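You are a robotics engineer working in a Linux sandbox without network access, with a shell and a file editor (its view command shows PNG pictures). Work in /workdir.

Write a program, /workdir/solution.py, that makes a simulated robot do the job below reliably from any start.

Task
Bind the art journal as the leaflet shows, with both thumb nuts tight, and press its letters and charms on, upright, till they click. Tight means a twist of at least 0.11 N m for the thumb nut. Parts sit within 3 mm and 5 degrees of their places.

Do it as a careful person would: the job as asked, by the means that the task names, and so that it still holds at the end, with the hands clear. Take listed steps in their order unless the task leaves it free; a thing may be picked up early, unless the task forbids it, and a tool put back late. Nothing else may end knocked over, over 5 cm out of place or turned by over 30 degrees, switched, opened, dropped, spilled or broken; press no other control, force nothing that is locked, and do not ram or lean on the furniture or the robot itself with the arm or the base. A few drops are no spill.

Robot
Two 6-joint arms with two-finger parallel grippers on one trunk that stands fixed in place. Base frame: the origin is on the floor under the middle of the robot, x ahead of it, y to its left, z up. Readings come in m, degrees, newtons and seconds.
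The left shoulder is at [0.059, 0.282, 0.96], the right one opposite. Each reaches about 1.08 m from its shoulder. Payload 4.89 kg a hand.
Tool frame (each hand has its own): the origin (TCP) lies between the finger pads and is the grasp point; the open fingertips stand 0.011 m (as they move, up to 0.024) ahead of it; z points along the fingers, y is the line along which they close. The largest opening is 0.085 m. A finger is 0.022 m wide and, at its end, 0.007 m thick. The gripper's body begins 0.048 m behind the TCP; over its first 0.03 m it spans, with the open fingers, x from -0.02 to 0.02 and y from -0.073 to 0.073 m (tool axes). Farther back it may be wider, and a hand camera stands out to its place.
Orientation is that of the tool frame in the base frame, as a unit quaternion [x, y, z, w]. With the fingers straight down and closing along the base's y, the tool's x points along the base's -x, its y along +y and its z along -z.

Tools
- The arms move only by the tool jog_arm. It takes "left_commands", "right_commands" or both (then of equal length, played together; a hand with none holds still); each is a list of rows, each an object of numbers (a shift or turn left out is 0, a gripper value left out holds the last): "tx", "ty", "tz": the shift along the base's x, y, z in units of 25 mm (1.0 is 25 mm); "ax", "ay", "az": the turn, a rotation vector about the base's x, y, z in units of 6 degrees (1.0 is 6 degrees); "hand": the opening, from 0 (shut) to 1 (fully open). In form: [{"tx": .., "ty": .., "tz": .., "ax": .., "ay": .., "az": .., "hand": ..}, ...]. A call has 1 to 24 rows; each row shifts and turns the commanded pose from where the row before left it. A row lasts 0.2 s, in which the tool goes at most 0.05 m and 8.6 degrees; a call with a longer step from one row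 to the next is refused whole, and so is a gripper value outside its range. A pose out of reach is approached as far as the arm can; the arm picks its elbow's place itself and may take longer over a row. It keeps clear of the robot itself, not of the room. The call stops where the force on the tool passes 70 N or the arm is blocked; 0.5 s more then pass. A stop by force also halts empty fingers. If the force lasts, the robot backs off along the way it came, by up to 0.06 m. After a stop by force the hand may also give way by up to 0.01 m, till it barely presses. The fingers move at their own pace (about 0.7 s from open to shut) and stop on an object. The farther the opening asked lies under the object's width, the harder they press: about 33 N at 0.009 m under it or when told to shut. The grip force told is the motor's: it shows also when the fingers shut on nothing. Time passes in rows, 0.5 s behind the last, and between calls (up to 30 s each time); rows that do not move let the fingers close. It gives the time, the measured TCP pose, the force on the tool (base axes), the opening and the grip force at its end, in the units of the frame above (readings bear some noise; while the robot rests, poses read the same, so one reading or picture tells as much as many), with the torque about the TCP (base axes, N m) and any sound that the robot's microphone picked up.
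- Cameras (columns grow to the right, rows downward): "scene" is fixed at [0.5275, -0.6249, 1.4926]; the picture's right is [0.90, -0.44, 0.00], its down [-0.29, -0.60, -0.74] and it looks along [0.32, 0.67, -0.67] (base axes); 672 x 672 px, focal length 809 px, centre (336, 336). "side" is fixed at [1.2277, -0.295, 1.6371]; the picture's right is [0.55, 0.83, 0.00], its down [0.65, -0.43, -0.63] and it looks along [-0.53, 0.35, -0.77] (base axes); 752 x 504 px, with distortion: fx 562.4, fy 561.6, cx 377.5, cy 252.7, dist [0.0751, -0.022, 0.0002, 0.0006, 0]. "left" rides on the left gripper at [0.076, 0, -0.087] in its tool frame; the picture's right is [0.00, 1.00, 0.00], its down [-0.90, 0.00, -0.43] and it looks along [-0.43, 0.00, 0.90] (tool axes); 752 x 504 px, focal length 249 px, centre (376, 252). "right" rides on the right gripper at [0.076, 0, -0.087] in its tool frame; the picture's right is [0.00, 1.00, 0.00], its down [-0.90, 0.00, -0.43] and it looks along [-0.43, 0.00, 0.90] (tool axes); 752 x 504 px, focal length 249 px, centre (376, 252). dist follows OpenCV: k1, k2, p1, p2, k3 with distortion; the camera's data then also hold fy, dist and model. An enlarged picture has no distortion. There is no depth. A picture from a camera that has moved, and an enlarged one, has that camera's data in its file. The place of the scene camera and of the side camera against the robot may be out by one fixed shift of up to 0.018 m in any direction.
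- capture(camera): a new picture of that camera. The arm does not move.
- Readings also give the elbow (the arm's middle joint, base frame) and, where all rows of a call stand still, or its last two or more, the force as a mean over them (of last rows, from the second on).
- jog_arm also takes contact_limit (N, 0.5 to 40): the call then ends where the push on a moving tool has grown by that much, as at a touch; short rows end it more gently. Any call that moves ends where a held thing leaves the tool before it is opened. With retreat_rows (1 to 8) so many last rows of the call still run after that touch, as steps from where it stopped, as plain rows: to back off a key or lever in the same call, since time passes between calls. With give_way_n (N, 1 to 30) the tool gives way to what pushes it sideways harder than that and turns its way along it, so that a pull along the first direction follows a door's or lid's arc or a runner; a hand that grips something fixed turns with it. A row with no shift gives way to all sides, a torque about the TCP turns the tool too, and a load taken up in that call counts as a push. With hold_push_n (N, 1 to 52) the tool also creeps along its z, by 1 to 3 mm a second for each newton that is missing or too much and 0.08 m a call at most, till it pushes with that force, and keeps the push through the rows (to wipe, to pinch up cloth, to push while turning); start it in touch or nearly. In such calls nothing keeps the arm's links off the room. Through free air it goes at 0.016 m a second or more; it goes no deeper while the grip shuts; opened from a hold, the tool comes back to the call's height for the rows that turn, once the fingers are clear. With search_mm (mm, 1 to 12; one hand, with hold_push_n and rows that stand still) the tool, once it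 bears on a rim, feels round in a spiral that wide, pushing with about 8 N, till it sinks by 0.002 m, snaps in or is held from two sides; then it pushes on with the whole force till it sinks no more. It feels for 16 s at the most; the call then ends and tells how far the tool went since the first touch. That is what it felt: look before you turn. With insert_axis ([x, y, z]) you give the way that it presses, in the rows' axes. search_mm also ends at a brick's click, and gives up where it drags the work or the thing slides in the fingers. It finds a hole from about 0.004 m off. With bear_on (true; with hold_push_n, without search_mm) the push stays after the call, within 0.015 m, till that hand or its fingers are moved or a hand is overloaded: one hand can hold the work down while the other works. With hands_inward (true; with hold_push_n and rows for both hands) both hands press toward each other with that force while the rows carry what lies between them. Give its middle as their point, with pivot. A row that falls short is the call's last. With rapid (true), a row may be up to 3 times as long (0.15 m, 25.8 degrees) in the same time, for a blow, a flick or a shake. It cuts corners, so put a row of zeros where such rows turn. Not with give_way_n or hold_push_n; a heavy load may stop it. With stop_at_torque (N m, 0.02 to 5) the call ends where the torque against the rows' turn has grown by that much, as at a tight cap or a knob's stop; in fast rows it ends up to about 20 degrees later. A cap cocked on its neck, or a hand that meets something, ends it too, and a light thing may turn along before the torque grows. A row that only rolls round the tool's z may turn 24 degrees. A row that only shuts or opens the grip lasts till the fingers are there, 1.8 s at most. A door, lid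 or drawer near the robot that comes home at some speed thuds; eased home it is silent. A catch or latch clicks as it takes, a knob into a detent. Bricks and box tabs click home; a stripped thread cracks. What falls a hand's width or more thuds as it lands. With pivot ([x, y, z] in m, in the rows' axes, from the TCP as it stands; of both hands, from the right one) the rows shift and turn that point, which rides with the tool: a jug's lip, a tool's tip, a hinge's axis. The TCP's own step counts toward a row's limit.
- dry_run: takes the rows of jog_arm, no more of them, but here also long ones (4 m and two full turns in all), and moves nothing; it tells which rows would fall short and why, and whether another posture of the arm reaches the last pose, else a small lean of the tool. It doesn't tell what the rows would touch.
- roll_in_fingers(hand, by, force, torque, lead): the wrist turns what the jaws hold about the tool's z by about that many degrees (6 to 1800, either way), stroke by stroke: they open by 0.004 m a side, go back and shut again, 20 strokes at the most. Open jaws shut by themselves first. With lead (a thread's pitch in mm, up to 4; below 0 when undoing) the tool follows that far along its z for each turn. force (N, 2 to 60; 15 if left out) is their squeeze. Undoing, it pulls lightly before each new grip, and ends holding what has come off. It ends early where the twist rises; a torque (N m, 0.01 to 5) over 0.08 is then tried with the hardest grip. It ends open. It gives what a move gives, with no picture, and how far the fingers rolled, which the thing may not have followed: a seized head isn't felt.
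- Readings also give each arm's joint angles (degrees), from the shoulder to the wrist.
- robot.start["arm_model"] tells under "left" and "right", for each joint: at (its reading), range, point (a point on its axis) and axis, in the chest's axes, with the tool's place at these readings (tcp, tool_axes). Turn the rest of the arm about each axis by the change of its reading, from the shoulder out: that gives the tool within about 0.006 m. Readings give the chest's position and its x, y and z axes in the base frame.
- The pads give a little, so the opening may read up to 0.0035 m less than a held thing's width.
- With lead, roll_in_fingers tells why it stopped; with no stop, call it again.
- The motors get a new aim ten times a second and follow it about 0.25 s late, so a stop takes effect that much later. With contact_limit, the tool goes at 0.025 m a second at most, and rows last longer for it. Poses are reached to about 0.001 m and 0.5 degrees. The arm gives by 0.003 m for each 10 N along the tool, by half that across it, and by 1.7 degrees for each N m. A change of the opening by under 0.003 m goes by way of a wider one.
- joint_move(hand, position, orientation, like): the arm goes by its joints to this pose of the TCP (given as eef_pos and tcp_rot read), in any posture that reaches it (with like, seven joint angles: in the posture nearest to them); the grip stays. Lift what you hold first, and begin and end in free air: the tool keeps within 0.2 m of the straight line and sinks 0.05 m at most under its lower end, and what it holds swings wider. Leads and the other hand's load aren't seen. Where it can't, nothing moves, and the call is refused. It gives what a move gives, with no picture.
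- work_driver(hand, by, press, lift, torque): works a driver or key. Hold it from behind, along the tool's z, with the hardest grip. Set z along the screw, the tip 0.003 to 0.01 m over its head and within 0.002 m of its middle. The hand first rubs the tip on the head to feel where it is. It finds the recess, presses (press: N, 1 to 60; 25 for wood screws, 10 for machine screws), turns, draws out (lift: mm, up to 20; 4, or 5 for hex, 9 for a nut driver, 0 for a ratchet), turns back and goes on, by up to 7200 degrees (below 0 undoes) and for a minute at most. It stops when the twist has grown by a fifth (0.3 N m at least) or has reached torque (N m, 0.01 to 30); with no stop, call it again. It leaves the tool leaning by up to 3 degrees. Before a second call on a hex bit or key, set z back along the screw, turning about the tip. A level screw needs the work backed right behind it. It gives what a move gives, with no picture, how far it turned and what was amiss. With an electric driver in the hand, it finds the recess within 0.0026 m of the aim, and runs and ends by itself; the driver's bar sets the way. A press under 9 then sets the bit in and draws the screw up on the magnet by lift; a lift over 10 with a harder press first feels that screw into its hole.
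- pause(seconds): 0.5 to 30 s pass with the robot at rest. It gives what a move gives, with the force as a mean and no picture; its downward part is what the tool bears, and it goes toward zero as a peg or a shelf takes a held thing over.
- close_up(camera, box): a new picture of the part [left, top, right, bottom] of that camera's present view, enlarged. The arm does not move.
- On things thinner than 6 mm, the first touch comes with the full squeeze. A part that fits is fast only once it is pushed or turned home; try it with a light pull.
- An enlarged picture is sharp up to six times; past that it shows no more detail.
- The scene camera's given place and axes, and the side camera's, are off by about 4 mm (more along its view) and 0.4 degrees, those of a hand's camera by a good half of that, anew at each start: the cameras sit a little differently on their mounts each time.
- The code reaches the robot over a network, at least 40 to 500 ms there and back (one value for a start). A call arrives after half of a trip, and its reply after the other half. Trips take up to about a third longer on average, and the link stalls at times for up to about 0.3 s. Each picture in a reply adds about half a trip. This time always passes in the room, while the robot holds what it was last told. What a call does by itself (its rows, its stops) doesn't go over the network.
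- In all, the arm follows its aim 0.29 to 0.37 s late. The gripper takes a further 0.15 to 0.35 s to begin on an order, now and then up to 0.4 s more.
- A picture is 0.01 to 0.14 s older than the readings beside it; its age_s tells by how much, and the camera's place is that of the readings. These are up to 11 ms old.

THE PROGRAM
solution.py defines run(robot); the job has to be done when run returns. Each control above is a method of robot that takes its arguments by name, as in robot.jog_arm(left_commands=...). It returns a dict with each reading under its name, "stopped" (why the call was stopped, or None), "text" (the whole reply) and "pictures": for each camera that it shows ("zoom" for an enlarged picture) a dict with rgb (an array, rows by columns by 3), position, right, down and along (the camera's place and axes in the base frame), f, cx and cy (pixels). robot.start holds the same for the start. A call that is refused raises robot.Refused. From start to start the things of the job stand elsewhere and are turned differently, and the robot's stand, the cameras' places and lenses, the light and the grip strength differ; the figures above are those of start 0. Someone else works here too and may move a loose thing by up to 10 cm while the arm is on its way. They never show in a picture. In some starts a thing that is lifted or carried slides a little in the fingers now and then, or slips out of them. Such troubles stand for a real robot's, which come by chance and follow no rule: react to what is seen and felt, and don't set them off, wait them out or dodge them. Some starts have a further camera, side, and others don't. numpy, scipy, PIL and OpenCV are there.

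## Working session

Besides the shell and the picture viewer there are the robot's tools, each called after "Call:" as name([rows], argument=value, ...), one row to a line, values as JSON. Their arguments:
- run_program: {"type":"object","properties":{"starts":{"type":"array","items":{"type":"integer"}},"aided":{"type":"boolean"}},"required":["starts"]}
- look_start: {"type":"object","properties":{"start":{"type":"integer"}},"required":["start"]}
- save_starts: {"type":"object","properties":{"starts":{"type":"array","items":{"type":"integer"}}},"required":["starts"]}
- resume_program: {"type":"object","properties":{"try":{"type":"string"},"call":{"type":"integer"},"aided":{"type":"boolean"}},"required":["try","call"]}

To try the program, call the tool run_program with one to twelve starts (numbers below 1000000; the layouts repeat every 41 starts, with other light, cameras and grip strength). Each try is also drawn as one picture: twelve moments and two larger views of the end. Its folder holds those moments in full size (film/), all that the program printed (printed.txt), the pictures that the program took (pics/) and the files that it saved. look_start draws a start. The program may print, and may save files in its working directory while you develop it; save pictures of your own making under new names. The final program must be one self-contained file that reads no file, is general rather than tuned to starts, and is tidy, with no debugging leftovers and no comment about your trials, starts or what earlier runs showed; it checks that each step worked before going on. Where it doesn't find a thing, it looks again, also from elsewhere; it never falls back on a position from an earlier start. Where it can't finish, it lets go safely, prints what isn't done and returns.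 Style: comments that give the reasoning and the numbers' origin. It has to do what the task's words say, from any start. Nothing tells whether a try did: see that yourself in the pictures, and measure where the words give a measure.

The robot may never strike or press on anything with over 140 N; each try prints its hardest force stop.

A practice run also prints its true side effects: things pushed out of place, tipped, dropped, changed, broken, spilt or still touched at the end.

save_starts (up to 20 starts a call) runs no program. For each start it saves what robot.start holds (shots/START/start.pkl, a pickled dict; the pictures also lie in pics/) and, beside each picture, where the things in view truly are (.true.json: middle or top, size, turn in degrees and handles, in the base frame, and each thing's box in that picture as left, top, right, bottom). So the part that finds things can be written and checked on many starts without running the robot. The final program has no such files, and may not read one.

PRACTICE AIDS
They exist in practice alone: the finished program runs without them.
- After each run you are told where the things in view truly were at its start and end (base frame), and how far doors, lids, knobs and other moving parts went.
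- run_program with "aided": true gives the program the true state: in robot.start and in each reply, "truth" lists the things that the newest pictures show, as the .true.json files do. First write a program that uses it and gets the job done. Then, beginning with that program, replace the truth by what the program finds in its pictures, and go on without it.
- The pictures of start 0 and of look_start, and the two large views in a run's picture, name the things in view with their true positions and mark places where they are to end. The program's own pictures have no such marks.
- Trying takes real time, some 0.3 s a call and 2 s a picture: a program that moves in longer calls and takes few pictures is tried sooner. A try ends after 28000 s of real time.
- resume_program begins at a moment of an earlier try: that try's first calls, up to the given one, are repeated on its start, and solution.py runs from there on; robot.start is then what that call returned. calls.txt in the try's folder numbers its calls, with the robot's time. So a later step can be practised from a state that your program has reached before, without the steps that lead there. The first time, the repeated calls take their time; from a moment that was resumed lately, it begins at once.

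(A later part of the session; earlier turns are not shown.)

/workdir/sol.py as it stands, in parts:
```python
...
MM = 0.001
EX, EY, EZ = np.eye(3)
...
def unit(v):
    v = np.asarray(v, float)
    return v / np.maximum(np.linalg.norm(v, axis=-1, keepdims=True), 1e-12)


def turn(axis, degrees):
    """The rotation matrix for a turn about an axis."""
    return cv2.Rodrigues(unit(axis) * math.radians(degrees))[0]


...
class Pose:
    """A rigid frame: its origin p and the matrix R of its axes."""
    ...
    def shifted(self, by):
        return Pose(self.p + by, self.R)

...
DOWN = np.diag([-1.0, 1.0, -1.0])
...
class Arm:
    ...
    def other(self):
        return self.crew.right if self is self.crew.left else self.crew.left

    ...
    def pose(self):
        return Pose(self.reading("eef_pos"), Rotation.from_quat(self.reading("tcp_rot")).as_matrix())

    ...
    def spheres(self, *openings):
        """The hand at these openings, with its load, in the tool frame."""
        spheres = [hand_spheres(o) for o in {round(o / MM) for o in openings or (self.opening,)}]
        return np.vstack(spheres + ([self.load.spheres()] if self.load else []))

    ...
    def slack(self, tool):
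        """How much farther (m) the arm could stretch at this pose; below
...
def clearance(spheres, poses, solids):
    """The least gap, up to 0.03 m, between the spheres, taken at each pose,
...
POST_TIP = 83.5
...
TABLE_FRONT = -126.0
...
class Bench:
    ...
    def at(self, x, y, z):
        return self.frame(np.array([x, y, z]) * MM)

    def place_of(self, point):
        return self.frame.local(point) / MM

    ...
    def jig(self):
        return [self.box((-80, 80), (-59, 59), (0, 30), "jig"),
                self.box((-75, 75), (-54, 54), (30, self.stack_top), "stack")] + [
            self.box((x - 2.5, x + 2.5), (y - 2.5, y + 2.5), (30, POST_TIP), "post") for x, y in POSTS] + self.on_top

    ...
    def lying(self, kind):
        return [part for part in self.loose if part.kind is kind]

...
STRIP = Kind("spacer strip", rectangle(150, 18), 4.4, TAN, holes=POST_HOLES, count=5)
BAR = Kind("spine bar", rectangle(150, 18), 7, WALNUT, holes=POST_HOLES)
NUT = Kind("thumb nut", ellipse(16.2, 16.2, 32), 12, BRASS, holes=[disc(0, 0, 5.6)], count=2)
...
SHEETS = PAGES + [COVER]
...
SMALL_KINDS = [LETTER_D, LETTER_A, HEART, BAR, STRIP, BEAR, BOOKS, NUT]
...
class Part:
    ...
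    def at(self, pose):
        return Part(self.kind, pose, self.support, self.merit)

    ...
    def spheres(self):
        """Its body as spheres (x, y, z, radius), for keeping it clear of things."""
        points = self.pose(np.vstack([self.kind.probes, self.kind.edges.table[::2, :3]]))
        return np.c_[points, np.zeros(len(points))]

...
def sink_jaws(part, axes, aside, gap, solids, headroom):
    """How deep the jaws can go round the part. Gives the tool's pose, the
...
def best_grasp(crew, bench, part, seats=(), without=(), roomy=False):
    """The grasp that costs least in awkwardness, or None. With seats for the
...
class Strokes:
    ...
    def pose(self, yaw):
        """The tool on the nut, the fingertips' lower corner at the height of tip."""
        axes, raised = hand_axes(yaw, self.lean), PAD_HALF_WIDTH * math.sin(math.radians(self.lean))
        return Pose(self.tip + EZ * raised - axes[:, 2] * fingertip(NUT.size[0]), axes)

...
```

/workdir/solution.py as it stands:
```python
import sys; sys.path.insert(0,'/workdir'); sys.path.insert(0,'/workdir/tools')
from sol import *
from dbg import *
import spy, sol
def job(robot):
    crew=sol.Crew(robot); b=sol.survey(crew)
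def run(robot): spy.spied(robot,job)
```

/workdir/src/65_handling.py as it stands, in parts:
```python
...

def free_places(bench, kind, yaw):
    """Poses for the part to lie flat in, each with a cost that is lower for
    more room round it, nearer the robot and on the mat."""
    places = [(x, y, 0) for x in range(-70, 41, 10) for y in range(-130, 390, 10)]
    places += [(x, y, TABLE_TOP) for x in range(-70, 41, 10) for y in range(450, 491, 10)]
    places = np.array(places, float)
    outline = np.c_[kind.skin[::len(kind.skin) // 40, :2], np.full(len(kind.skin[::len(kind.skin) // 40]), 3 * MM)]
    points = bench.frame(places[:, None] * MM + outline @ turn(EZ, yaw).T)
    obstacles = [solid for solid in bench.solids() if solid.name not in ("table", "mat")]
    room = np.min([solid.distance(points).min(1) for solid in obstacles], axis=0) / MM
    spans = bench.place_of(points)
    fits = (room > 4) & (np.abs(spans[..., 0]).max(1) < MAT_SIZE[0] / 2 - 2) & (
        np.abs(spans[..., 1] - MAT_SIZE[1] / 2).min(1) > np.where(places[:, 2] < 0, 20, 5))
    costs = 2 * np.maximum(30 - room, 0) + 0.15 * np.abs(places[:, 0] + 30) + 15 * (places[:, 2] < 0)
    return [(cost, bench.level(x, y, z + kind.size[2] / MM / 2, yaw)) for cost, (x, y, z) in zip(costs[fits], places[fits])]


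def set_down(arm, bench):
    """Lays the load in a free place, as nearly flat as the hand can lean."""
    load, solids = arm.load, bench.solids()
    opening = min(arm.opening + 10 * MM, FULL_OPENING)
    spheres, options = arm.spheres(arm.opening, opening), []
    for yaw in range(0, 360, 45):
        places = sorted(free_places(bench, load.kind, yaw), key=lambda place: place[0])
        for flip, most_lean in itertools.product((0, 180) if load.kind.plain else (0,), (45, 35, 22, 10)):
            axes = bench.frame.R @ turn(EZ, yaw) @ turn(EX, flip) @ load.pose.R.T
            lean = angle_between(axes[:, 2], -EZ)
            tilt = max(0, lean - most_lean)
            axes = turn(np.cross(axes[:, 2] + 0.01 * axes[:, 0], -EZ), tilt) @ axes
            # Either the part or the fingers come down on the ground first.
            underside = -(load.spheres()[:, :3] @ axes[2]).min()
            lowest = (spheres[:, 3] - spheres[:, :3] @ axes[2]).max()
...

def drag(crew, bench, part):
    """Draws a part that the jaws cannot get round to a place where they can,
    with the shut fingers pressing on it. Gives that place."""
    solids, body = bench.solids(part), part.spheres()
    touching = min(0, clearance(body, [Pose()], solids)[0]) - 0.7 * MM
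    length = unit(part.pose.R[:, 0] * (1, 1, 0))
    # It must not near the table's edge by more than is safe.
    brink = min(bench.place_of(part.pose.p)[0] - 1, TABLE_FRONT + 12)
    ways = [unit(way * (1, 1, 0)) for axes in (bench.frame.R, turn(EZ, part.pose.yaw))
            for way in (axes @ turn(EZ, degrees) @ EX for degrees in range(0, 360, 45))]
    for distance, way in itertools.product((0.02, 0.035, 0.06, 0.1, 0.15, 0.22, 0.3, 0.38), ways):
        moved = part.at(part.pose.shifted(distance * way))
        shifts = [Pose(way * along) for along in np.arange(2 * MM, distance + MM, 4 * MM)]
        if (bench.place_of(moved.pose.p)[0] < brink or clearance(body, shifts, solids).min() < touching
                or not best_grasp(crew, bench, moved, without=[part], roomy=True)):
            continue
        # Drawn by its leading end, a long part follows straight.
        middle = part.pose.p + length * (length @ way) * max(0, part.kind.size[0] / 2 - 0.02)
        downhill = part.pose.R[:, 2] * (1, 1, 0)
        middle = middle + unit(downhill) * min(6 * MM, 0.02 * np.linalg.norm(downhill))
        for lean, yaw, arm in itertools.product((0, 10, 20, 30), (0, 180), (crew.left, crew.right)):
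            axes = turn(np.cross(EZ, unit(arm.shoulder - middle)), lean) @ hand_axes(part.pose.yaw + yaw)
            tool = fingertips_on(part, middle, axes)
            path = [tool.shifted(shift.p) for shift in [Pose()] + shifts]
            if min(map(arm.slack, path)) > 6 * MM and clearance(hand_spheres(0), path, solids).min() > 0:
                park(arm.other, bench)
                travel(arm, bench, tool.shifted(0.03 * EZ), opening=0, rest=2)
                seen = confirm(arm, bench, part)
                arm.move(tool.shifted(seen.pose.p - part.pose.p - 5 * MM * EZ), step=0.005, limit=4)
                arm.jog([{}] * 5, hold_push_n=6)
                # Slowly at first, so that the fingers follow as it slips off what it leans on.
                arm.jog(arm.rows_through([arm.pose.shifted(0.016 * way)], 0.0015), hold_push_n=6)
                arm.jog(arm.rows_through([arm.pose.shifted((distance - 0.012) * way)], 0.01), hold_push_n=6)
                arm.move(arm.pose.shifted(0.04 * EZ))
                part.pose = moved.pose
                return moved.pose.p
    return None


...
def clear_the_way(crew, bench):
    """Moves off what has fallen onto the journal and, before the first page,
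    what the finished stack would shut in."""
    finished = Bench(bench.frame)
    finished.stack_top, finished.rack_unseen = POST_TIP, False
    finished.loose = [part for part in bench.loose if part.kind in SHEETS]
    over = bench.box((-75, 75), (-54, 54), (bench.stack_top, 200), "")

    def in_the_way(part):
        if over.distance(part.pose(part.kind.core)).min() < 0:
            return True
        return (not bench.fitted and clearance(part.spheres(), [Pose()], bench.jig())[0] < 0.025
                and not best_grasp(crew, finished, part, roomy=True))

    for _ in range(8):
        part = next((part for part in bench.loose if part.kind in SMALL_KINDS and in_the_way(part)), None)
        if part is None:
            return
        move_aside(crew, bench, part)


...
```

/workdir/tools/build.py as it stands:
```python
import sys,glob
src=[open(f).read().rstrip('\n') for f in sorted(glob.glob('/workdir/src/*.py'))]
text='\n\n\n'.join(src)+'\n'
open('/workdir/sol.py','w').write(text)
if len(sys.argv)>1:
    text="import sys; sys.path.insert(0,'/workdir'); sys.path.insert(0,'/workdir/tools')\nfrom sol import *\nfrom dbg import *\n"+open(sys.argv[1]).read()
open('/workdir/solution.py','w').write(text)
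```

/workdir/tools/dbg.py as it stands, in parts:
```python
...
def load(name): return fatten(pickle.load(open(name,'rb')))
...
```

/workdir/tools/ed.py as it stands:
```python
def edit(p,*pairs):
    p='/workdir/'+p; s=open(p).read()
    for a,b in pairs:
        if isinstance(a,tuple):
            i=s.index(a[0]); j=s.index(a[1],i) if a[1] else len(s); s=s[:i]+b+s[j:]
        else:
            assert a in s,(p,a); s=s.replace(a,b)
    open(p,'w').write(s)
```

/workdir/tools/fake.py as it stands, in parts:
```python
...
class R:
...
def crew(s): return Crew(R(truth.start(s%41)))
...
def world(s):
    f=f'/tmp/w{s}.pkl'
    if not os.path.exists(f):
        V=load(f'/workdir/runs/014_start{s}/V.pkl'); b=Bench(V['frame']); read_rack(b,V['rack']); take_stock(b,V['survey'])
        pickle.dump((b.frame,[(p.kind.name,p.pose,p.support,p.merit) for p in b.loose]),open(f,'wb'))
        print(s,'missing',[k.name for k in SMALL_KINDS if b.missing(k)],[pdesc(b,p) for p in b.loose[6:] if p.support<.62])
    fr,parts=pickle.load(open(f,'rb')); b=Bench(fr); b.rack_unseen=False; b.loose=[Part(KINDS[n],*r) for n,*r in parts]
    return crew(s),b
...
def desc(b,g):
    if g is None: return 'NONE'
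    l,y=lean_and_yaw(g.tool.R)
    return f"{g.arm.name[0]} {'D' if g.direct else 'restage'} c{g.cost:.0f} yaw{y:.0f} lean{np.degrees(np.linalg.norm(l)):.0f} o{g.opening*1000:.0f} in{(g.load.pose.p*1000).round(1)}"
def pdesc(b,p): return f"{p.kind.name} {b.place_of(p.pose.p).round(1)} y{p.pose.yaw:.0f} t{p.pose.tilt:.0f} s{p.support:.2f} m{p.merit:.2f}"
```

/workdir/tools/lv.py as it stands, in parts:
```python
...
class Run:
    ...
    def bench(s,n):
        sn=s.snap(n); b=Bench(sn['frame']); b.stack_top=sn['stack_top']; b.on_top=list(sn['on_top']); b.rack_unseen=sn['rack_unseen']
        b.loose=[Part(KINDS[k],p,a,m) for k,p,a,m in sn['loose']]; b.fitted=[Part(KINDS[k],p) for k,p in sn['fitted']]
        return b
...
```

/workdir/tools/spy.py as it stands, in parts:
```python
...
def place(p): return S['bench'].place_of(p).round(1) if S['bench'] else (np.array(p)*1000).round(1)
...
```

```bash
cd /workdir; cat tools/fake.py; cat tools/dry.py; cat tools/spy.py; ls /tmp/w*.pkl | wc -l
```

```text
import sys,time,os,pickle; sys.path[:0]=['/workdir','/workdir/tools']
from sol import *; from dbg import *; import truth, sol
class R:
    def __init__(s,st): s.start=st
def crew(s): return Crew(R(truth.start(s%41)))
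KINDS={k.name:k for k in SMALL_KINDS+SHEETS}
def world(s):
    f=f'/tmp/w{s}.pkl'
    if not os.path.exists(f):
        V=load(f'/workdir/runs/014_start{s}/V.pkl'); b=Bench(V['frame']); read_rack(b,V['rack']); take_stock(b,V['survey'])
        pickle.dump((b.frame,[(p.kind.name,p.pose,p.support,p.merit) for p in b.loose]),open(f,'wb'))
        print(s,'missing',[k.name for k in SMALL_KINDS if b.missing(k)],[pdesc(b,p) for p in b.loose[6:] if p.support<.62])
    fr,parts=pickle.load(open(f,'rb')); b=Bench(fr); b.rack_unseen=False; b.loose=[Part(KINDS[n],*r) for n,*r in parts]
    return crew(s),b
def seats(b,k):
    if k.long: return [b.level(0,44,76,y) for y in (0,180)]
    if k is NUT: return [b.level(40,44,89.5,y) for y in range(0,360,30)]
    return [b.level(x,y,73) for kk,x,y in ORNAMENTS if kk is k][:1]
def desc(b,g):
    if g is None: return 'NONE'
    l,y=lean_and_yaw(g.tool.R)
    return f"{g.arm.name[0]} {'D' if g.direct else 'restage'} c{g.cost:.0f} yaw{y:.0f} lean{np.degrees(np.linalg.norm(l)):.0f} o{g.opening*1000:.0f} in{(g.load.pose.p*1000).round(1)}"
def pdesc(b,p): return f"{p.kind.name} {b.place_of(p.pose.p).round(1)} y{p.pose.yaw:.0f} t{p.pose.tilt:.0f} s{p.support:.2f} m{p.merit:.2f}"
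"""kinematic dry run of the whole job with perception stubbed out"""
import sys,time,traceback; sys.path[:0]=['/workdir','/workdir/tools']
import sol, fake, truth, numpy as np
from sol import *
class Robot:
    class Refused(Exception): pass
    def __init__(s,n):
        s.start=dict(truth.start(n%41)); s.r=dict(s.start); s.width={'left':0,'right':0}; s.calls=0; s.spun=0; s.log=[]
    def jog_arm(s,left_commands=None,right_commands=None,**o):
        name='left' if left_commands else 'right'; r=s.r=dict(s.r); r['heard']=None; r['stopped']=None; s.calls+=1
        p=np.array(r[name+'_eef_pos'],float); R=Rotation.from_quat(r[name+'_tcp_rot']).as_matrix(); arm=getattr(s.crew,name)
        for row in left_commands or right_commands:
            d=np.array([row.get(k,0) for k in('tx','ty','tz')])*.025; w=np.array([row.get(k,0) for k in('ax','ay','az')])*6
            roll=np.linalg.norm(w)>0 and abs(unit(w)@R[:,2])>.9995
            if np.linalg.norm(d)>.05 or np.linalg.norm(w)>(24 if roll else 8.6): raise AssertionError(f'refused {d} {w}')
            if 'contact_limit' in o and s.floor is not None and d[2]<0 and (p+d)[2]<s.floor: p[2]=s.floor; r['stopped']='touch'; break
            p=p+d; R=cv2.Rodrigues(np.radians(w))[0]@R; r['time_s']+=.2 if 'contact_limit' not in o else max(.2,np.linalg.norm(d)/.025)
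            if arm.slack(Pose(p,R))<0: s.log.append(f'short {name} {arm.slack(Pose(p,R)):.3f} at {s.bench.place_of(p).round()}')
            if 'hand' in row:
                assert 0<=row['hand']<=1,row; r[name+'_gripper_width']=max(row['hand']*.085,s.width[name] if row['hand']==0 else 0)
            if 'stop_at_torque' in o:
                s.spun-=w[2]
                if s.spun>2000: r['stopped']='torque'; break
        r[name+'_wrist_torque']=[0,0,.3*(s.spun>2000)]
        if 'search_mm' in o: r['heard']='snap'
        r['time_s']+=.8; r[name+'_eef_pos']=p; r[name+'_tcp_rot']=Rotation.from_matrix(R).as_quat()
        return r
    floor=None
orig={k:getattr(sol,k) for k in('pick_up','pat','screw_nut','set_down','drag','tighten','persist')}
def dry(n,world=None,verbose=False):
    rb=Robot(n); c=rb.crew=Crew(rb); b=rb.bench=(world or fake.world(n)[1]); notes=[]
    for a in (c.left,c.right): rb.r[a.name+'_eef_pos']=[.48,.45*a.side,1.06]
    c.readings=rb.r
    Arm.look=lambda s,p:type('V',(),dict(arm=s))()
    sol.confirm=lambda a,b,p:p; sol.measure_load=lambda *a:0; sol.take_stock=lambda *a:None; sol.Scan=lambda *a:None
    sol.measure=lambda k,p,*a,**kw:Part(k,p); sol.fit_edges=lambda e,p,*a:Fit(p,1)
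    def pick(b,g):
        rb.width[g.arm.name]=g.width; 
        if verbose: print(' ',fake.pdesc(b,g.part),fake.desc(b,g))
        if not g.direct: notes.append('restage '+g.part.kind.name)
        orig['pick_up'](b,g); rb.width[g.arm.name]=0
    def pat(arm,b,part,force=8):
        rb.width[arm.name]=0; r=orig['pat'](arm,b,part,force); assert abs(r+.004)<.0011,r; return 0
    def tighten(c,b,post,free=0):
        rb.width['left']=.017; s=Strokes(c.left,b,post)
        if s.lean: notes.append(f'nut lean {s.lean} span {s.first-s.last:.0f}')
        rb.spun=0 if free else 3000; orig['tighten'](c,b,post,free)
    def drag(c,b,p):
        rb.width={'left':0,'right':0}; r=orig['drag'](c,b,p); notes.append(f'drag {p.kind.name} {None if r is None else b.place_of(r).round()}')
        if r is not None and p.pose.tilt>10: p.pose=Pose(np.r_[r[:2],b.frame.p[2]+p.kind.size[2]/2+(TABLE_TOP*MM if abs(b.place_of(r)[0])>104 or abs(b.place_of(r)[1])>410 else 0)],turn(EZ,p.pose.yaw))
        return r
    sol.pick_up,sol.pat,sol.tighten,sol.drag=pick,pat,tighten,drag
    sol.survey=lambda crew:b; sol.Crew=lambda r:c
    t=time.time()
    try: sol.run(rb)
    except Exception: traceback.print_exc()
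    finally: sol.Crew=Crew
    print(n,f"K {b.frame.p[:2].round(2)} sim {rb.r['time_s']:.0f} calls {rb.calls} real {time.time()-t:.0f}",notes,rb.log[:3],len(rb.log),flush=True)
if __name__=='__main__':
    for n in sys.argv[1:]: dry(int(n),verbose=len(sys.argv)==2)
"""dev wrapper: logs what the program does; saves views"""
import sol, dbg, time, pickle, traceback, cv2, numpy as np
from sol import *
from dbg import log
S=dict(crew=None,bench=None,views=[],truth=[],depth=0,t0=time.time())
def now(): return S['crew'].readings['time_s'] if S['crew'] else 0
def L(*a): log(f'{now():7.1f}'+' '*S['depth'],*a)
def place(p): return S['bench'].place_of(p).round(1) if S['bench'] else (np.array(p)*1000).round(1)
def terr(p):
    T=[t for t in S['truth'] if t['name'][:5]==p.kind.name[:5] or (p.kind in SHEETS and t['name'][:4]==p.kind.name[:4])]
    if not T: return ''
    t=min(T,key=lambda t:np.linalg.norm(p.pose.p-t['centre'])); d=(p.pose.p-t['centre'])*1000
    return f" | err{d.round(1)} ty{t.get('yaw',0)+90:.0f} tt{t.get('tilt',0)}"
def pd(p): return f"{p.kind.name} {place(p.pose.p)} y{p.pose.yaw:.1f} t{p.pose.tilt:.1f} s{p.support:.2f} m{p.merit:.2f}"+terr(p)
def gd(g):
    if g is None: return 'NONE'
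    l,y=lean_and_yaw(g.tool.R)
    return f"{g.arm.name[0]} {'D' if g.direct else 'restage'} c{g.cost:.0f} yaw{y:.0f} lean{np.degrees(np.linalg.norm(l)):.0f} o{g.opening*1000:.0f} in{(g.load.pose.p*1000).round(1)}"
def st(arm): return f"{arm.name[0]} p{place(arm.pose.p)} F{arm.reading('contact_force')} T{arm.reading('wrist_torque')} w{arm.opening*1000:.1f}/{arm.reading('gripper_force')}"
def wrap(name,before=None,after=None,owner=sol,nest=False):
    f=getattr(owner,name)
    def g(*a,**k):
        if before: before(*a,**k)
        S['depth']+=nest
        try: r=f(*a,**k)
        finally: S['depth']-=nest
        if after: after(r,*a,**k)
        return r
    setattr(owner,name,g)
def snap():
    b=S['bench']
    return None if b is None else dict(frame=b.frame,stack_top=b.stack_top,on_top=list(b.on_top),rack_unseen=b.rack_unseen,
        loose=[(p.kind.name,p.pose,p.support,p.merit) for p in b.loose],fitted=[(p.kind.name,p.pose) for p in b.fitted],
        loads={a.name:(a.load.kind.name,a.load.pose) for a in (S['crew'].left,S['crew'].right) if a.load},
        mounts={a.name:a.mount for a in (S['crew'].left,S['crew'].right)},failed=list(b.failed_grasps))
def on_look(v,arm,*a):
    S['truth']=S.get('last',{}).get('truth',[]) or []
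    v.n=len(S['views']); S['views'].append((v,now(),snap(),S['truth']))
def dump():
    out=[]
    for v,t,sn,tr in S['views']:
        if not hasattr(v,'jpg'): v.jpg=cv2.imencode('.jpg',v.rgb,[1,96,cv2.IMWRITE_JPEG_SAMPLING_FACTOR,cv2.IMWRITE_JPEG_SAMPLING_FACTOR_444])[1]
        out.append(dict(jpg=v.jpg,f=v.f,centre=v.centre,pose=v.pose,tool=v.tool,hands=v.hands,who=v.arm.name,t=t,snap=sn,truth=tr))
    pickle.dump(dict(views=out,end=snap()),open('V.pkl','wb'))
def install(robot):
    cu=robot.close_up
    def close_up(**k):
        S['last']=cu(**k); return S['last']
    class P:
        def __getattr__(s,n): return close_up if n=='close_up' else getattr(robot,n)
    wrap('__init__',after=lambda r,c,*a:S.update(crew=c),owner=Crew)
    def noted(r,c,reply):
        if reply.get('heard'): L('HEARD',reply['heard'])
        s=reply.get('stopped')
        if s and 'changed by as much' not in s: L('STOP',s[:150])
    wrap('note',after=noted,owner=Crew)
    wrap('look',after=on_look,owner=Arm)
    wrap('find_bench',after=lambda r,c:S.update(bench=r[0]))
    wrap('survey',after=lambda b,c:L('bench',(b.frame.p*1000).round(1),round(b.frame.yaw,2),[p.kind.name[:3] for p in b.loose[:6]],[round(p.support,2) for p in b.loose[:6]]))
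    def stock0(b,vs): S['before']={id(p):p for p in b.loose}; S['old']=[(p.kind,p.pose.p) for p in b.loose]; S['truth']=[t for v in vs for t in S['views'][v.n][3]]
    def stock1(r,b,vs):
        L('stock views',[v.n for v in vs],'missing',[k.name for k in SMALL_KINDS+SHEETS if b.missing(k)])
        for p in b.loose:
            if p.kind in SMALL_KINDS and not any(k is p.kind and np.linalg.norm(q-p.pose.p)<.001 for k,q in S['old']): L('   ',pd(p))
    wrap('take_stock',stock0,stock1)
    wrap('persist',before=lambda c,b,step,*d:S.update(step=step.__name__) or L('=====',step.__name__,[getattr(x,'name',None) or (x if np.ndim(x) or isinstance(x,int) else '') for x in d],f'real {time.time()-S["t0"]:.0f}'),after=lambda *a:dump())
    wrap('__init__',after=lambda r,m,text,p:L('MISHAP',text,place(p),'view',len(S['views'])-1,st(S['crew'].left),st(S['crew'].right)),owner=Mishap)
    wrap('pick_up',lambda b,g:L('pick',pd(g.part),'->',gd(g)),lambda r,b,g:L('picked',st(g.arm)),nest=True)
    wrap('confirm',after=lambda r,arm,b,p:L('confirm',len(S['views'])-1,pd(r)))
    wrap('set_down',lambda arm,b:L('set_down',arm.load.kind.name),lambda r,arm,b:L('set at',place(r),st(arm),'lean',round(angle_between(arm.pose.R[:,2],-EZ))),nest=True)
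    wrap('drag',lambda c,b,p:L('drag',pd(p)),lambda r,c,b,p:L('dragged to',None if r is None else place(r)),nest=True)
    wrap('free_up',lambda c,b,p:L('free_up',pd(p)),nest=True)
    def ml0(arm,b,vs): S['was']=arm.load.pose
    def ml1(r,arm,b,vs):
        d=(arm.load.pose.p-S['was'].p)*1000; w=np.degrees(rotvec(arm.load.pose.R@S['was'].R.T))
        L('load',[v.n for v in vs],f'moved {r*1000:.1f}',d.round(1),w.round(1),pd(sol.held(arm)))
    wrap('measure_load',ml0,ml1)
    wrap('align',after=lambda r,arm,pose,about,w:L('aligned',place(sol.held(arm).pose(about)),'want',place(pose(about)),f'yaw {wrapped(sol.held(arm).pose.yaw-pose.yaw):.1f} tilt {sol.held(arm).pose.tilt:.1f}'))
    def moved(r,arm,*poses,**k):
        if k.get('limit') and not r: L('touch',st(arm),'short',((poses[-1].p-arm.pose.p)*1000).round(1))
    wrap('move',after=moved,owner=Arm)
    def jogged(r,arm,rows,**k):
        if 'hold_push_n' in k: L('push',len(rows),r,st(arm),f'yaw {arm.unwound(arm.pose)[1]:.0f}')
    wrap('jog',after=jogged,owner=Arm)
    wrap('thread_on',after=lambda r,arm,*a,**k:L('threaded',place(sol.held(arm).pose.p)),nest=True)
    wrap('feel_on',after=lambda r,arm,b,mouth,*a,**k:L('felt on',place(sol.held(arm).pose.p),'mouth',place(mouth.p)),nest=True)
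    wrap('lower',after=lambda r,arm,*a:L('lowered',place(sol.held(arm).pose.p)))
    wrap('pat',after=lambda r,*a:L(f'pat {r*1000:.1f}'))
    wrap('lay_aside',after=lambda r,arm,*a:L('laid aside',st(arm)))
    wrap('fell_into',after=lambda r,*a:r and L('FELL INTO'))
    wrap('__init__',after=lambda r,s,*a:L('strokes lean',s.lean,round(s.first),round(s.last)),owner=Strokes)
    wrap('resists',after=lambda r,s:L('resists',r,st(s.arm),f'yaw {s.yaw:.1f}'),owner=Strokes)
    wrap('measure_cover',after=lambda r,c,b:L('cover',pd(sol.fitted_cover(b))))
    wrap('search_sheet',after=lambda r,k,vs,b:L('search_sheet',k.name,[v.n for v in vs],[pd(p)+str(p.pose.R.round(2).tolist()) for p in r]))
    def measured(r,kind,pose,scans,*a,**k):
        if (kind in SHEETS and len(scans)==1 and not S['crew'].right.load) or S.get('step')=='inspect': L('sheet',scans[0].view.n,pd(r))
    wrap('measure',after=measured)
    return P()
def spied(robot,job=None):
    try: (job or sol.run)(install(robot))
    except BaseException:
        L(traceback.format_exc()); print(traceback.format_exc()[-300:])
    finally: dump(); L('END real',round(time.time()-S['t0']),'cpu',round(time.process_time()))
24
```

```bash
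cd /workdir; python3 tools/build.py >/dev/null; cat > /tmp/t1.py <<'E'
import sys; sys.path[:0]=['/workdir','/workdir/tools']
from fake import *
for n in (22,18,19,21):
    c,b=world(n); print(n,b.frame.p.round(3))
    for p in b.loose[6:]: print('  ',pdesc(b,p))
print(BAR.size,STRIP.size,NUT.size)
E
OMP_NUM_THREADS=1 python3 /tmp/t1.py; grep -n "def hand_spheres" -A32 src/35_shapes.py
```

```text
22 [0.71 0.01 0.79]
   letter D [-85.8 369.5   5. ] y91 t0 s0.71 m0.46
   letter D [-103.    61.4    5. ] y136 t0 s0.67 m0.57
   letter A [-27.9 160.1   5. ] y-0 t0 s0.80 m0.51
   heart charm [-111.1  -18.6    2. ] y-103 t38 s0.86 m0.70
   spine bar [ 91.5 -45.    3.5] y90 t0 s0.78 m0.51
   spacer strip [ 64.3 237.8   7.7] y91 t5 s0.78 m0.78
   spacer strip [ 84.  325.   10.2] y90 t0 s0.65 m0.71
   spacer strip [  0.2 325.1  10.2] y90 t0 s0.79 m0.70
   spacer strip [-73.7 271.4   9.7] y89 t6 s0.72 m0.76
   spacer strip [122.8 352.2  -2.8] y99 t30 s0.63 m0.67
   bear charm [-29.9  97.2   5. ] y121 t0 s0.83 m0.57
   books charm [ -48.2 -112.2    5. ] y94 t0 s0.74 m0.45
   thumb nut [  30.8 -123.2    6. ] y38 t0 s0.91 m0.74
   thumb nut [-116.8  208.2   -3. ] y-26 t0 s0.82 m0.59
18 [0.91 0.01 0.79]
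   letter D [-115.6  225.8    2. ] y176 t91 s0.76 m0.33
   letter D [-95.1  -2.2   5. ] y54 t0 s0.85 m0.61
   letter A [  7.3 191.1   5. ] y94 t0 s0.88 m0.58
   heart charm [-100.9   75.9    5. ] y106 t0 s0.87 m0.70
   spine bar [  0.1 105.9  11.5] y-0 t0 s0.91 m0.80
   spacer strip [125.8 297.7  -2.3] y79 t13 s0.71 m0.78
   spacer strip [ 42.  325.   10.2] y90 t0 s0.72 m0.77
   spacer strip [-39.  232.1   2.2] y163 t0 s0.91 m0.87
   spacer strip [  5.2 374.8   9.3] y91 t6 s0.83 m0.80
   spacer strip [-87.2 423.6   5.4] y104 t10 s0.77 m0.75
   bear charm [ 67.3 166.    5. ] y4 t0 s0.83 m0.58
   books charm [-95.  -44.9   5. ] y4 t0 s0.87 m0.50
   thumb nut [-26.   69.9   6. ] y-87 t0 s0.84 m0.73
   thumb nut [-52.9 300.    6. ] y102 t0 s0.81 m0.61
19 [0.86 0.01 0.79]
   letter D [-109.   129.3    3.5] y56 t34 s0.84 m0.68
   letter D [-78.9 192.1   5. ] y70 t0 s0.88 m0.56
   letter A [  34.3 -123.3    5. ] y-76 t0 s0.90 m0.59
   spine bar [ 17.2 -96.2   3.5] y2 t0 s0.96 m0.83
   spacer strip [116.2 323.4   1.5] y106 t7 s0.79 m0.81
   spacer strip [ 41.5 325.1  10.2] y90 t0 s0.80 m0.79
   spacer strip [ 88.4 260.2   9.7] y92 t3 s0.87 m0.82
   spacer strip [-47.7  87.3   7. ] y10 t39 s0.98 m0.76
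   spacer strip [-81.2 385.2   8.7] y85 t0 s0.76 m0.80
   bear charm [ 73.3 215.2   5. ] y1 t0 s0.84 m0.55
   books charm [-97.4 246.1   5. ] y83 t0 s0.88 m0.39
   thumb nut [-25. 139.   6.] y149 t0 s0.84 m0.69
   thumb nut [-33.4 215.1   5.9] y68 t4 s0.89 m0.64
   heart charm [-119.9    7.6    3.1] y-88 t75 s0.52 m0.47
21 [ 0.86 -0.04  0.79]
   letter D [-24.4 333.1   5. ] y178 t0 s0.90 m0.50
   letter D [113.4 292.1  -4. ] y89 t0 s0.62 m0.36
   letter A [90.2 81.1  5. ] y89 t0 s0.84 m0.52
   heart charm [ 16.8 153.    5. ] y-140 t0 s0.86 m0.60
   spine bar [ 18.  -98.9   3.5] y12 t0 s0.97 m0.81
   spacer strip [ 83.2 325.1  10.2] y90 t0 s0.71 m0.70
   spacer strip [-25.5 379.7   9.5] y133 t8 s0.87 m0.77
   spacer strip [-22.4 233.    7.7] y100 t4 s0.84 m0.79
   spacer strip [-80.2 153.    2.2] y95 t0 s0.89 m0.73
   spacer strip [ 54.6 428.   -1.3] y19 t11 s0.70 m0.52
   bear charm [ 72.9 215.    5. ] y-0 t0 s0.87 m0.61
   books charm [-110.3   84.5    2.9] y-23 t31 s0.84 m0.42
   thumb nut [49.8 72.1  6. ] y129 t0 s0.81 m0.66
   thumb nut [-23.2 105.9   6. ] y15 t0 s0.80 m0.63
[0.15 0.02 0.01] [0.15 0.02 0.  ] [0.02 0.02 0.01]
35:def hand_spheres(opening_mm):
36-    """The hand as spheres (x, y, z, radius) in the tool frame, measured in
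37-    pictures that the other hand took of it."""
38-    half, tip = opening_mm / 2, fingertip(opening_mm * MM) / MM
39-    bend = 0.8 * (1 - opening_mm / 85)
40-    knuckle = (30.6 + 31.5 * math.cos(bend) + 3.8 * math.sin(bend),
41-               -83 + 31.5 * math.sin(bend) - 3.8 * math.cos(bend))
42-    joint = (half + 25.6, tip - 50)
43-    links = [  # from (y, z), to (y, z), half width in x, radius
44-        ((half + 3.5, tip - 3.5), (half + 3.5, tip - 35), 11, 3.5),      # pad
45-        ((half + 0.5, tip - 0.5), (half + 6.5, tip - 0.5), 11, 0.5),     # its end
46-        ((half + 9.5, tip - 10), (half + 9.5, tip - 38), 9, 4),          # its back
47-        ((half + 8, tip - 44), joint, 13.5, 6),
48-        ((half + 8, tip - 44), (12.7, -77), 19.5, 6),
49-        (joint, knuckle, 13.5, 7)]
50-    spheres = []
51-    for start, end, width, radius in links:
52-        gap = max(1.3 * radius, 3)
53-        for y, z in np.linspace(start, end, math.ceil(math.dist(start, end) / gap) + 1):
54-            for x in np.linspace(radius - width, width - radius, math.ceil(2 * (width - radius) / gap) + 1):
55-                spheres += [(x, y, z, radius), (x, -y, z, radius)]
56-    spheres += [(0, y, -68, 20) for y in (-18, 0, 18)]                   # palm
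57-    spheres += [(0, 0, z, 43) for z in range(-112, -300, -25)]           # body, wrist
58-    spheres += [(-47, 0, -97, 22), (-47, 0, -120, 22)]                   # connector
59-    spheres += [(86, 0, -99, 22), (58, 0, -113, 12)]                     # camera
60-    return np.array(spheres) * MM
61-
62-
63-def clearance(spheres, poses, solids):
64-    """The least gap, up to 0.03 m, between the spheres, taken at each pose,
65-    and the solids."""
66-    centres = np.array([pose(spheres[:, :3]) for pose in poses])
67-    middles = centres.mean(0)
```

```bash
cd /workdir; cat > /tmp/t2.py <<'E'
import sys; sys.path[:0]=['/workdir','/workdir/tools']
from fake import *
np.set_printoptions(precision=4)
c,b=world(22)
bar=b.lying(BAR)[0]; print(BAR.size*1000,STRIP.size*1000)
solids=b.solids(bar); body=bar.spheres()
print('touch',clearance(body,[Pose()],solids)[0], [(s.name,round(clearance(body,[Pose()],[s])[0]*1000,1)) for s in solids if clearance(body,[Pose()],[s])[0]<.02])
for d in (.1,.15,.22,.3,.38,-.02,-.035,-.06):
    moved=bar.at(bar.pose.shifted(d*EY))
    shifts=[Pose(EY*a*np.sign(d)) for a in np.arange(.002,abs(d)+.001,.004)]
    print(d,round(clearance(body,shifts,solids).min()*1000,1),desc(b,best_grasp(c,b,moved,without=[bar],roomy=True)),desc(b,best_grasp(c,b,moved,without=[bar])))
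# slopes
for slope in (0,6,12,18,24,30):
  for sign in (1,-1):
    for lean in (0,15,-15):
      for aside in (60,-60,36,-36):
        level=unit(bar.pose.R[:,1]*(1,1,0)); level*=np.sign(level[0])
        y=sign*(level*math.cos(math.radians(slope))+EZ*math.sin(math.radians(slope)))
        z=turn(y,lean)@unit(y*y[2]-EZ); axes=np.c_[np.cross(y,z),y,z]
        r=sink_jaws(bar,axes,aside*MM,2.5*MM,solids,None)
        if r: print(slope,sign,lean,aside,b.place_of(r[0].p).round(),round(r[2],2),[round(a.slack(r[0]),3) for a in (c.left,c.right)])
E
OMP_NUM_THREADS=1 python3 /tmp/t2.py
```

```text
[150.  18.   7.] [150.   18.    4.4]
touch -6.103483347046773e-07 [('table', np.float64(9.0)), ('mat', np.float64(-0.0)), ('leaflet', np.float64(15.8)), ('jig', np.float64(2.5))]
0.1 -0.0 NONE NONE
0.15 -0.0 NONE NONE
0.22 -0.0 NONE NONE
0.3 -3.5 NONE NONE
0.38 -3.5 NONE NONE
-0.02 -0.0 NONE NONE
-0.035 -0.0 NONE NONE
-0.06 -0.0 NONE NONE
```

```bash
cd /workdir; OMP_NUM_THREADS=1 python3 tools/dry.py 19 2>&1 | grep -v "page\|cover" & OMP_NUM_THREADS=1 python3 tools/dry.py 21 2>&1 | grep -v "page\|cover" > /tmp/d21; wait; cat /tmp/d21
```

```text
  spacer strip [ 41.5 325.1  10.2] y90 t0 s0.80 m0.79 l D c9 yaw-90 lean0 o28 in[ 0.  0. 21.]
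  spacer strip [ 88.4 260.2   9.7] y92 t3 s0.87 m0.82 l D c17 yaw-88 lean0 o28 in[ 0.   0.  22.9]
  spacer strip [-81.2 385.2   8.7] y85 t0 s0.76 m0.80 l D c16 yaw85 lean0 o28 in[-18.  -0.  21.]
  spacer strip [116.2 323.4   1.5] y106 t7 s0.79 m0.81 l D c25 yaw-74 lean5 o28 in[-18.    0.   25.4]
  spacer strip [-47.7  87.3   7. ] y10 t39 s0.98 m0.76 l restage c127 yaw10 lean0 o27 in[-60.    0.1  18.5]
  spacer strip [-20.  310.    2.2] y-0 t0 s0.98 m0.76 l D c1 yaw-0 lean0 o28 in[ 0.   0.  22.5]
  spine bar [-17.8 -96.2   3.5] y2 t0 s0.96 m0.83 l restage c108 yaw2 lean10 o28 in[-60.    0.   33.6]
  spine bar [-20.  310.    3.5] y-0 t0 s0.96 m0.83 l D c0 yaw-0 lean0 o28 in[ 0.   0.  21.2]
  thumb nut [-25. 139.   6.] y149 t0 s0.84 m0.69 l D c0 yaw0 lean0 o26 in[ 0.   0.  20.3]
  thumb nut [-33.4 215.1   5.9] y68 t4 s0.89 m0.64 l D c13 yaw0 lean10 o26 in[-0.   0.  21.3]
  letter D [-78.9 192.1   5. ] y70 t0 s0.88 m0.56 l D c3 yaw-20 lean0 o32 in[ 0.  0. 21.]
  letter A [  34.3 -123.3    5. ] y-76 t0 s0.90 m0.59 r restage c86 yaw-76 lean0 o30 in[ 0.   0.  19.6]
  letter A [ -30. -100.    5.] y90 t0 s0.90 m0.59 r D c41 yaw-0 lean12 o34 in[ 3.   0.  23.4]
  letter D [-109.   129.3    3.5] y56 t34 s0.84 m0.68 l D c31 yaw-34 lean35 o32 in[ 3.   0.  22.2]
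  books charm [-97.4 246.1   5. ] y83 t0 s0.88 m0.39 l D c41 yaw83 lean15 o36 in[ 0.   0.  23.6]
  heart charm [-119.9    7.6    3.1] y-88 t75 s0.52 m0.47 l restage c90 yaw-3 lean40 o32 in[ 0.   0.  17.9]
  heart charm [-30. 180.   5.] y-90 t0 s0.52 m0.47 l D c26 yaw45 lean10 o32 in[ 0.   0.  22.9]
  bear charm [ 73.3 215.2   5. ] y1 t0 s0.84 m0.55 l D c11 yaw1 lean5 o50 in[ 0.   0.  20.3]
The journal is bound, and its letters and charms are on.
19 K [0.86 0.01] sim 878 calls 376 real 44 ['restage spacer strip', 'drag spine bar [-18. -96.   4.]', 'restage spine bar', 'nut lean 12 span 150', 'restage letter A', 'restage heart charm'] [] 0
  spine bar [ 18.  -98.9   3.5] y12 t0 s0.97 m0.81 r restage c106 yaw12 lean6 o29 in[ 0.   0.  23.3]
  spine bar [ 20.  -90.    3.5] y180 t0 s0.97 m0.81 r restage c110 yaw-0 lean6 o24 in[ 0.   0.  22.8]
  spacer strip [-80.2 153.    2.2] y95 t0 s0.89 m0.73 l D c17 yaw-85 lean0 o28 in[-18.   -0.   22.5]
  spacer strip [ 83.2 325.1  10.2] y90 t0 s0.71 m0.70 l D c14 yaw90 lean5 o28 in[ 0.   0.  20.1]
  spacer strip [-22.4 233.    7.7] y100 t4 s0.84 m0.79 l D c11 yaw-80 lean0 o28 in[ 0.   0.  20.1]
  spacer strip [-25.5 379.7   9.5] y133 t8 s0.87 m0.77 l D c20 yaw-47 lean0 o29 in[-18.    0.   23.3]
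  spacer strip [ 54.6 428.   -1.3] y19 t11 s0.70 m0.52 l D c9 yaw19 lean12 o28 in[-0.   0.  22.2]
  spine bar [-30.  -80.    3.5] y-0 t0 s0.97 m0.81 l restage c104 yaw-0 lean0 o23 in[-60.   -0.   21.2]
  spine bar [-20.  460.   -5.5] y-0 t0 s0.97 m0.81 l D c7 yaw-0 lean0 o28 in[-18.   -0.   21.2]
  thumb nut [49.8 72.1  6. ] y129 t0 s0.81 m0.66 l D c30 yaw-75 lean10 o26 in[-3.   0.  22.7]
  thumb nut [-23.2 105.9   6. ] y15 t0 s0.80 m0.63 l D c19 yaw30 lean10 o26 in[-0.   0.  22.1]
  letter D [-24.4 333.1   5. ] y178 t0 s0.90 m0.50 l D c9 yaw88 lean0 o32 in[ 0.  0. 21.]
  letter A [90.2 81.1  5. ] y89 t0 s0.84 m0.52 l restage c114 yaw88 lean13 o32 in[-0.   0.  24.3]
  letter A [-30. 200.   5.] y-0 t0 s0.84 m0.52 l D c16 yaw90 lean0 o32 in[-3.  0. 21.]
  letter D [113.4 292.1  -4. ] y89 t0 s0.62 m0.36 l D c14 yaw-1 lean5 o32 in[ 3.   0.  21.7]
  books charm [-110.3   84.5    2.9] y-23 t31 s0.84 m0.42 r D c49 yaw-24 lean41 o36 in[ 0.   0.  22.8]
  heart charm [ 16.8 153.    5. ] y-140 t0 s0.86 m0.60 l restage c70 yaw0 lean0 o32 in[ 0.   0.  19.5]
  heart charm [-30. 180.   5.] y-135 t0 s0.86 m0.60 l D c33 yaw15 lean15 o32 in[ 0.   0.  23.9]
  bear charm [ 72.9 215.    5. ] y-0 t0 s0.87 m0.61 l D c21 yaw-0 lean10 o50 in[ 0.   0.  21.2]
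The journal is bound, and its letters and charms are on.
21 K [ 0.86 -0.04] sim 932 calls 397 real 60 ['restage spine bar', 'restage spine bar', 'drag spine bar [-30. -80.   3.]', 'restage spine bar', 'nut lean 16 span 120', 'restage letter A', 'restage heart charm'] [] 0
```

View /workdir/shots/18/pics/000_scene.png

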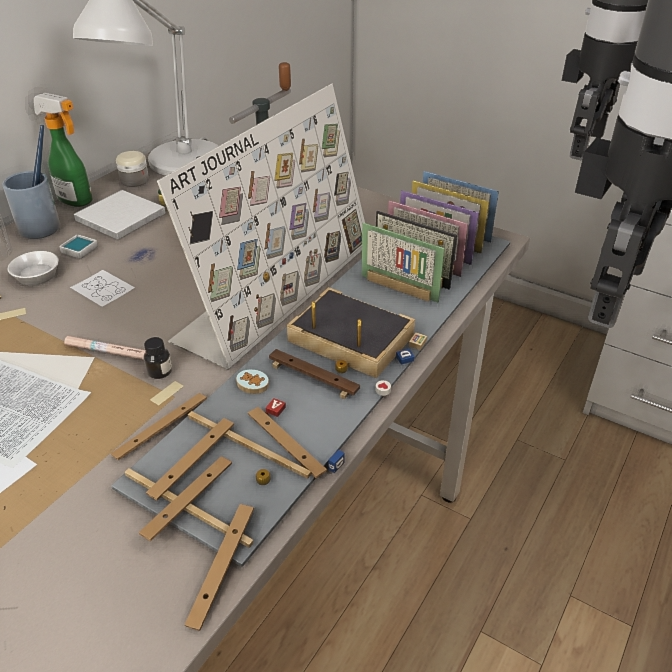

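```bash
cd /workdir; cat > /tmp/e1.py <<'E'
import sys; sys.path[:0]=['/workdir/tools']
from ed import edit
edit('src/65_handling.py',
(('def drag(crew, bench, part):','        # Drawn by its leading end, a long part follows straight.'),
'''def steps_along(shift, start=np.zeros(3)):
    count = math.ceil(np.linalg.norm(shift) / (4 * MM))
    return [Pose(start + shift * k / count) for k in range(count + 1)]


def helpful_drags(crew, bench, part):
    """Straight shifts over the ground that make the part easier to get at."""
    solids, body = bench.solids(part), part.spheres()
    touching = min(0, clearance(body, [Pose()], solids)[0]) - 0.7 * MM
    # It must not near the table's edge by more than is safe.
    brink = min(bench.place_of(part.pose.p)[0] - 1, TABLE_FRONT + 12)

    def slides(shift, start=np.zeros(3)):
        return (bench.place_of(part.pose.p + start + shift)[0] > brink
                and clearance(body, steps_along(shift, start), solids).min() > touching)

    def easy(shift, without):
        return best_grasp(crew, bench, part.at(part.pose.shifted(shift)), without=without, roomy=True)

    ways = [unit(axes @ turn(EZ, degrees) @ EX * (1, 1, 0))
            for axes in (bench.frame.R, turn(EZ, part.pose.yaw)) for degrees in range(0, 360, 45)]
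    shifts = [length * way for length in (0.02, 0.035, 0.06, 0.1, 0.15, 0.22, 0.3, 0.38) for way in ways if slides(length * way)]
    yield from (shift for shift in shifts if easy(shift, [part]))
    # Else to where a second drag can bring it nearer, as round the mat's end,
    # or to where only loose things are in the jaws' way.
    nearer = -0.1 * bench.frame.R[:, 0]
    yield from (shift for shift in shifts if slides(nearer, shift) and easy(shift + nearer, [part]))
    small = [other for other in bench.loose if other.kind in SMALL_KINDS]
    if not easy(np.zeros(3), small):
        yield from (shift for shift in shifts if easy(shift, small))


def drag(crew, bench, part):
    """Draws a part that the jaws cannot get round towards a place where they
    can, with the shut fingers pressing on it. Gives its new place."""
    solids, length = bench.solids(part), unit(part.pose.R[:, 0] * (1, 1, 0))
    for shift in helpful_drags(crew, bench, part):
        way = unit(shift)
        # Drawn by its leading end, a long part follows straight.'''),
('path = [tool.shifted(shift.p) for shift in [Pose()] + shifts]','path = [tool.shifted(step.p) for step in steps_along(shift)]'),
('arm.pose.shifted((distance - 0.012) * way)','arm.pose.shifted(shift - 0.012 * way)'),
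('''                part.pose = moved.pose
                return moved.pose.p
''','''                part.pose = part.pose.shifted(shift)
                return part.pose.p
'''),
('''def free_places(bench, kind, yaw):
    """Poses for the part to lie flat in, each with a cost that is lower for
    more room round it, nearer the robot and on the mat."""''','''def free_places(arm, bench, kind, yaw):
    """Poses for the part to lie flat in, each with a cost that is lower for
    more room round it, on the mat, and in easy reach of both arms."""'''),
('''    return [(cost, bench.level(x, y, z + kind.size[2] / MM / 2, yaw)) for cost, (x, y, z) in zip(costs[fits], places[fits])]
''','''    poses = [bench.level(x, y, z + kind.size[2] / MM / 2, yaw) for x, y, z in places[fits]]
    short = [[max(0, 0.02 - either.slack(Pose(pose.p, DOWN))) / MM for either in (arm, arm.crew.left)] for pose in poses]
    return list(zip(costs[fits] + np.reshape(short, (-1, 2)) @ (0.5, 0.5), poses))
'''),
('free_places(bench, load.kind, yaw)','free_places(arm, bench, load.kind, yaw)'),
('''    finished.stack_top, finished.rack_unseen = POST_TIP, False
    finished.loose = [part for part in bench.loose if part.kind in SHEETS]
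''','''    finished.stack_top, finished.rack_unseen = POST_TIP - 4, False
    sheets = finished.loose = [part for part in bench.loose if part.kind in SHEETS]
'''),
('''        return (not bench.fitted and clearance(part.spheres(), [Pose()], bench.jig())[0] < 0.025
                and not best_grasp(crew, finished, part, roomy=True))
''','''        # Only the strips are needed before the rack is empty.
        return (not bench.fitted and clearance(part.spheres(), [Pose()], bench.jig())[0] < 0.025
                and not best_grasp(crew, finished, part, without=[] if part.kind is STRIP else sheets, roomy=True))
'''))
E
python3 /tmp/e1.py; python3 tools/build.py >/dev/null; (OMP_NUM_THREADS=1 python3 tools/dry.py 18 19 2>&1) & OMP_NUM_THREADS=1 python3 tools/dry.py 22 21 2>&1  > /tmp/d21; wait; cat /tmp/d21
```

```text
Trying again: the left arm finds no clear way.
The journal is bound, and its letters and charms are on.
18 K [0.91 0.01] sim 930 calls 405 real 62 ['restage letter D', 'drag spacer strip [126. 518.  -2.]', 'drag spacer strip [ 83. 560.  -7.]', 'restage spacer strip', 'nut lean 20 span 100', 'restage letter D', 'restage letter D', 'restage heart charm'] [] 0
The journal is bound, and its letters and charms are on.
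19 K [0.86 0.01] sim 878 calls 376 real 43 ['restage spacer strip', 'drag spine bar [-18. -96.   4.]', 'restage spine bar', 'nut lean 12 span 150', 'restage letter A', 'restage heart charm'] [] 0
Trying again: there is no way to take hold of the spine bar.
Stopped: no spine bar can be found. Not done: the spine bar on the front cover, the near thumb nut, the far thumb nut, tightening the near thumb nut again, measuring the cover's studs, the letter D, the letter A, the letter D, the books charm, the heart charm, the bear charm, the last check.
22 K [0.71 0.01] sim 454 calls 217 real 38 ['drag spine bar None', 'restage spacer strip'] [] 0
The journal is bound, and its letters and charms are on.
21 K [ 0.86 -0.04] sim 832 calls 352 real 45 ['nut lean 16 span 120', 'restage letter A', 'restage heart charm'] [] 0
```

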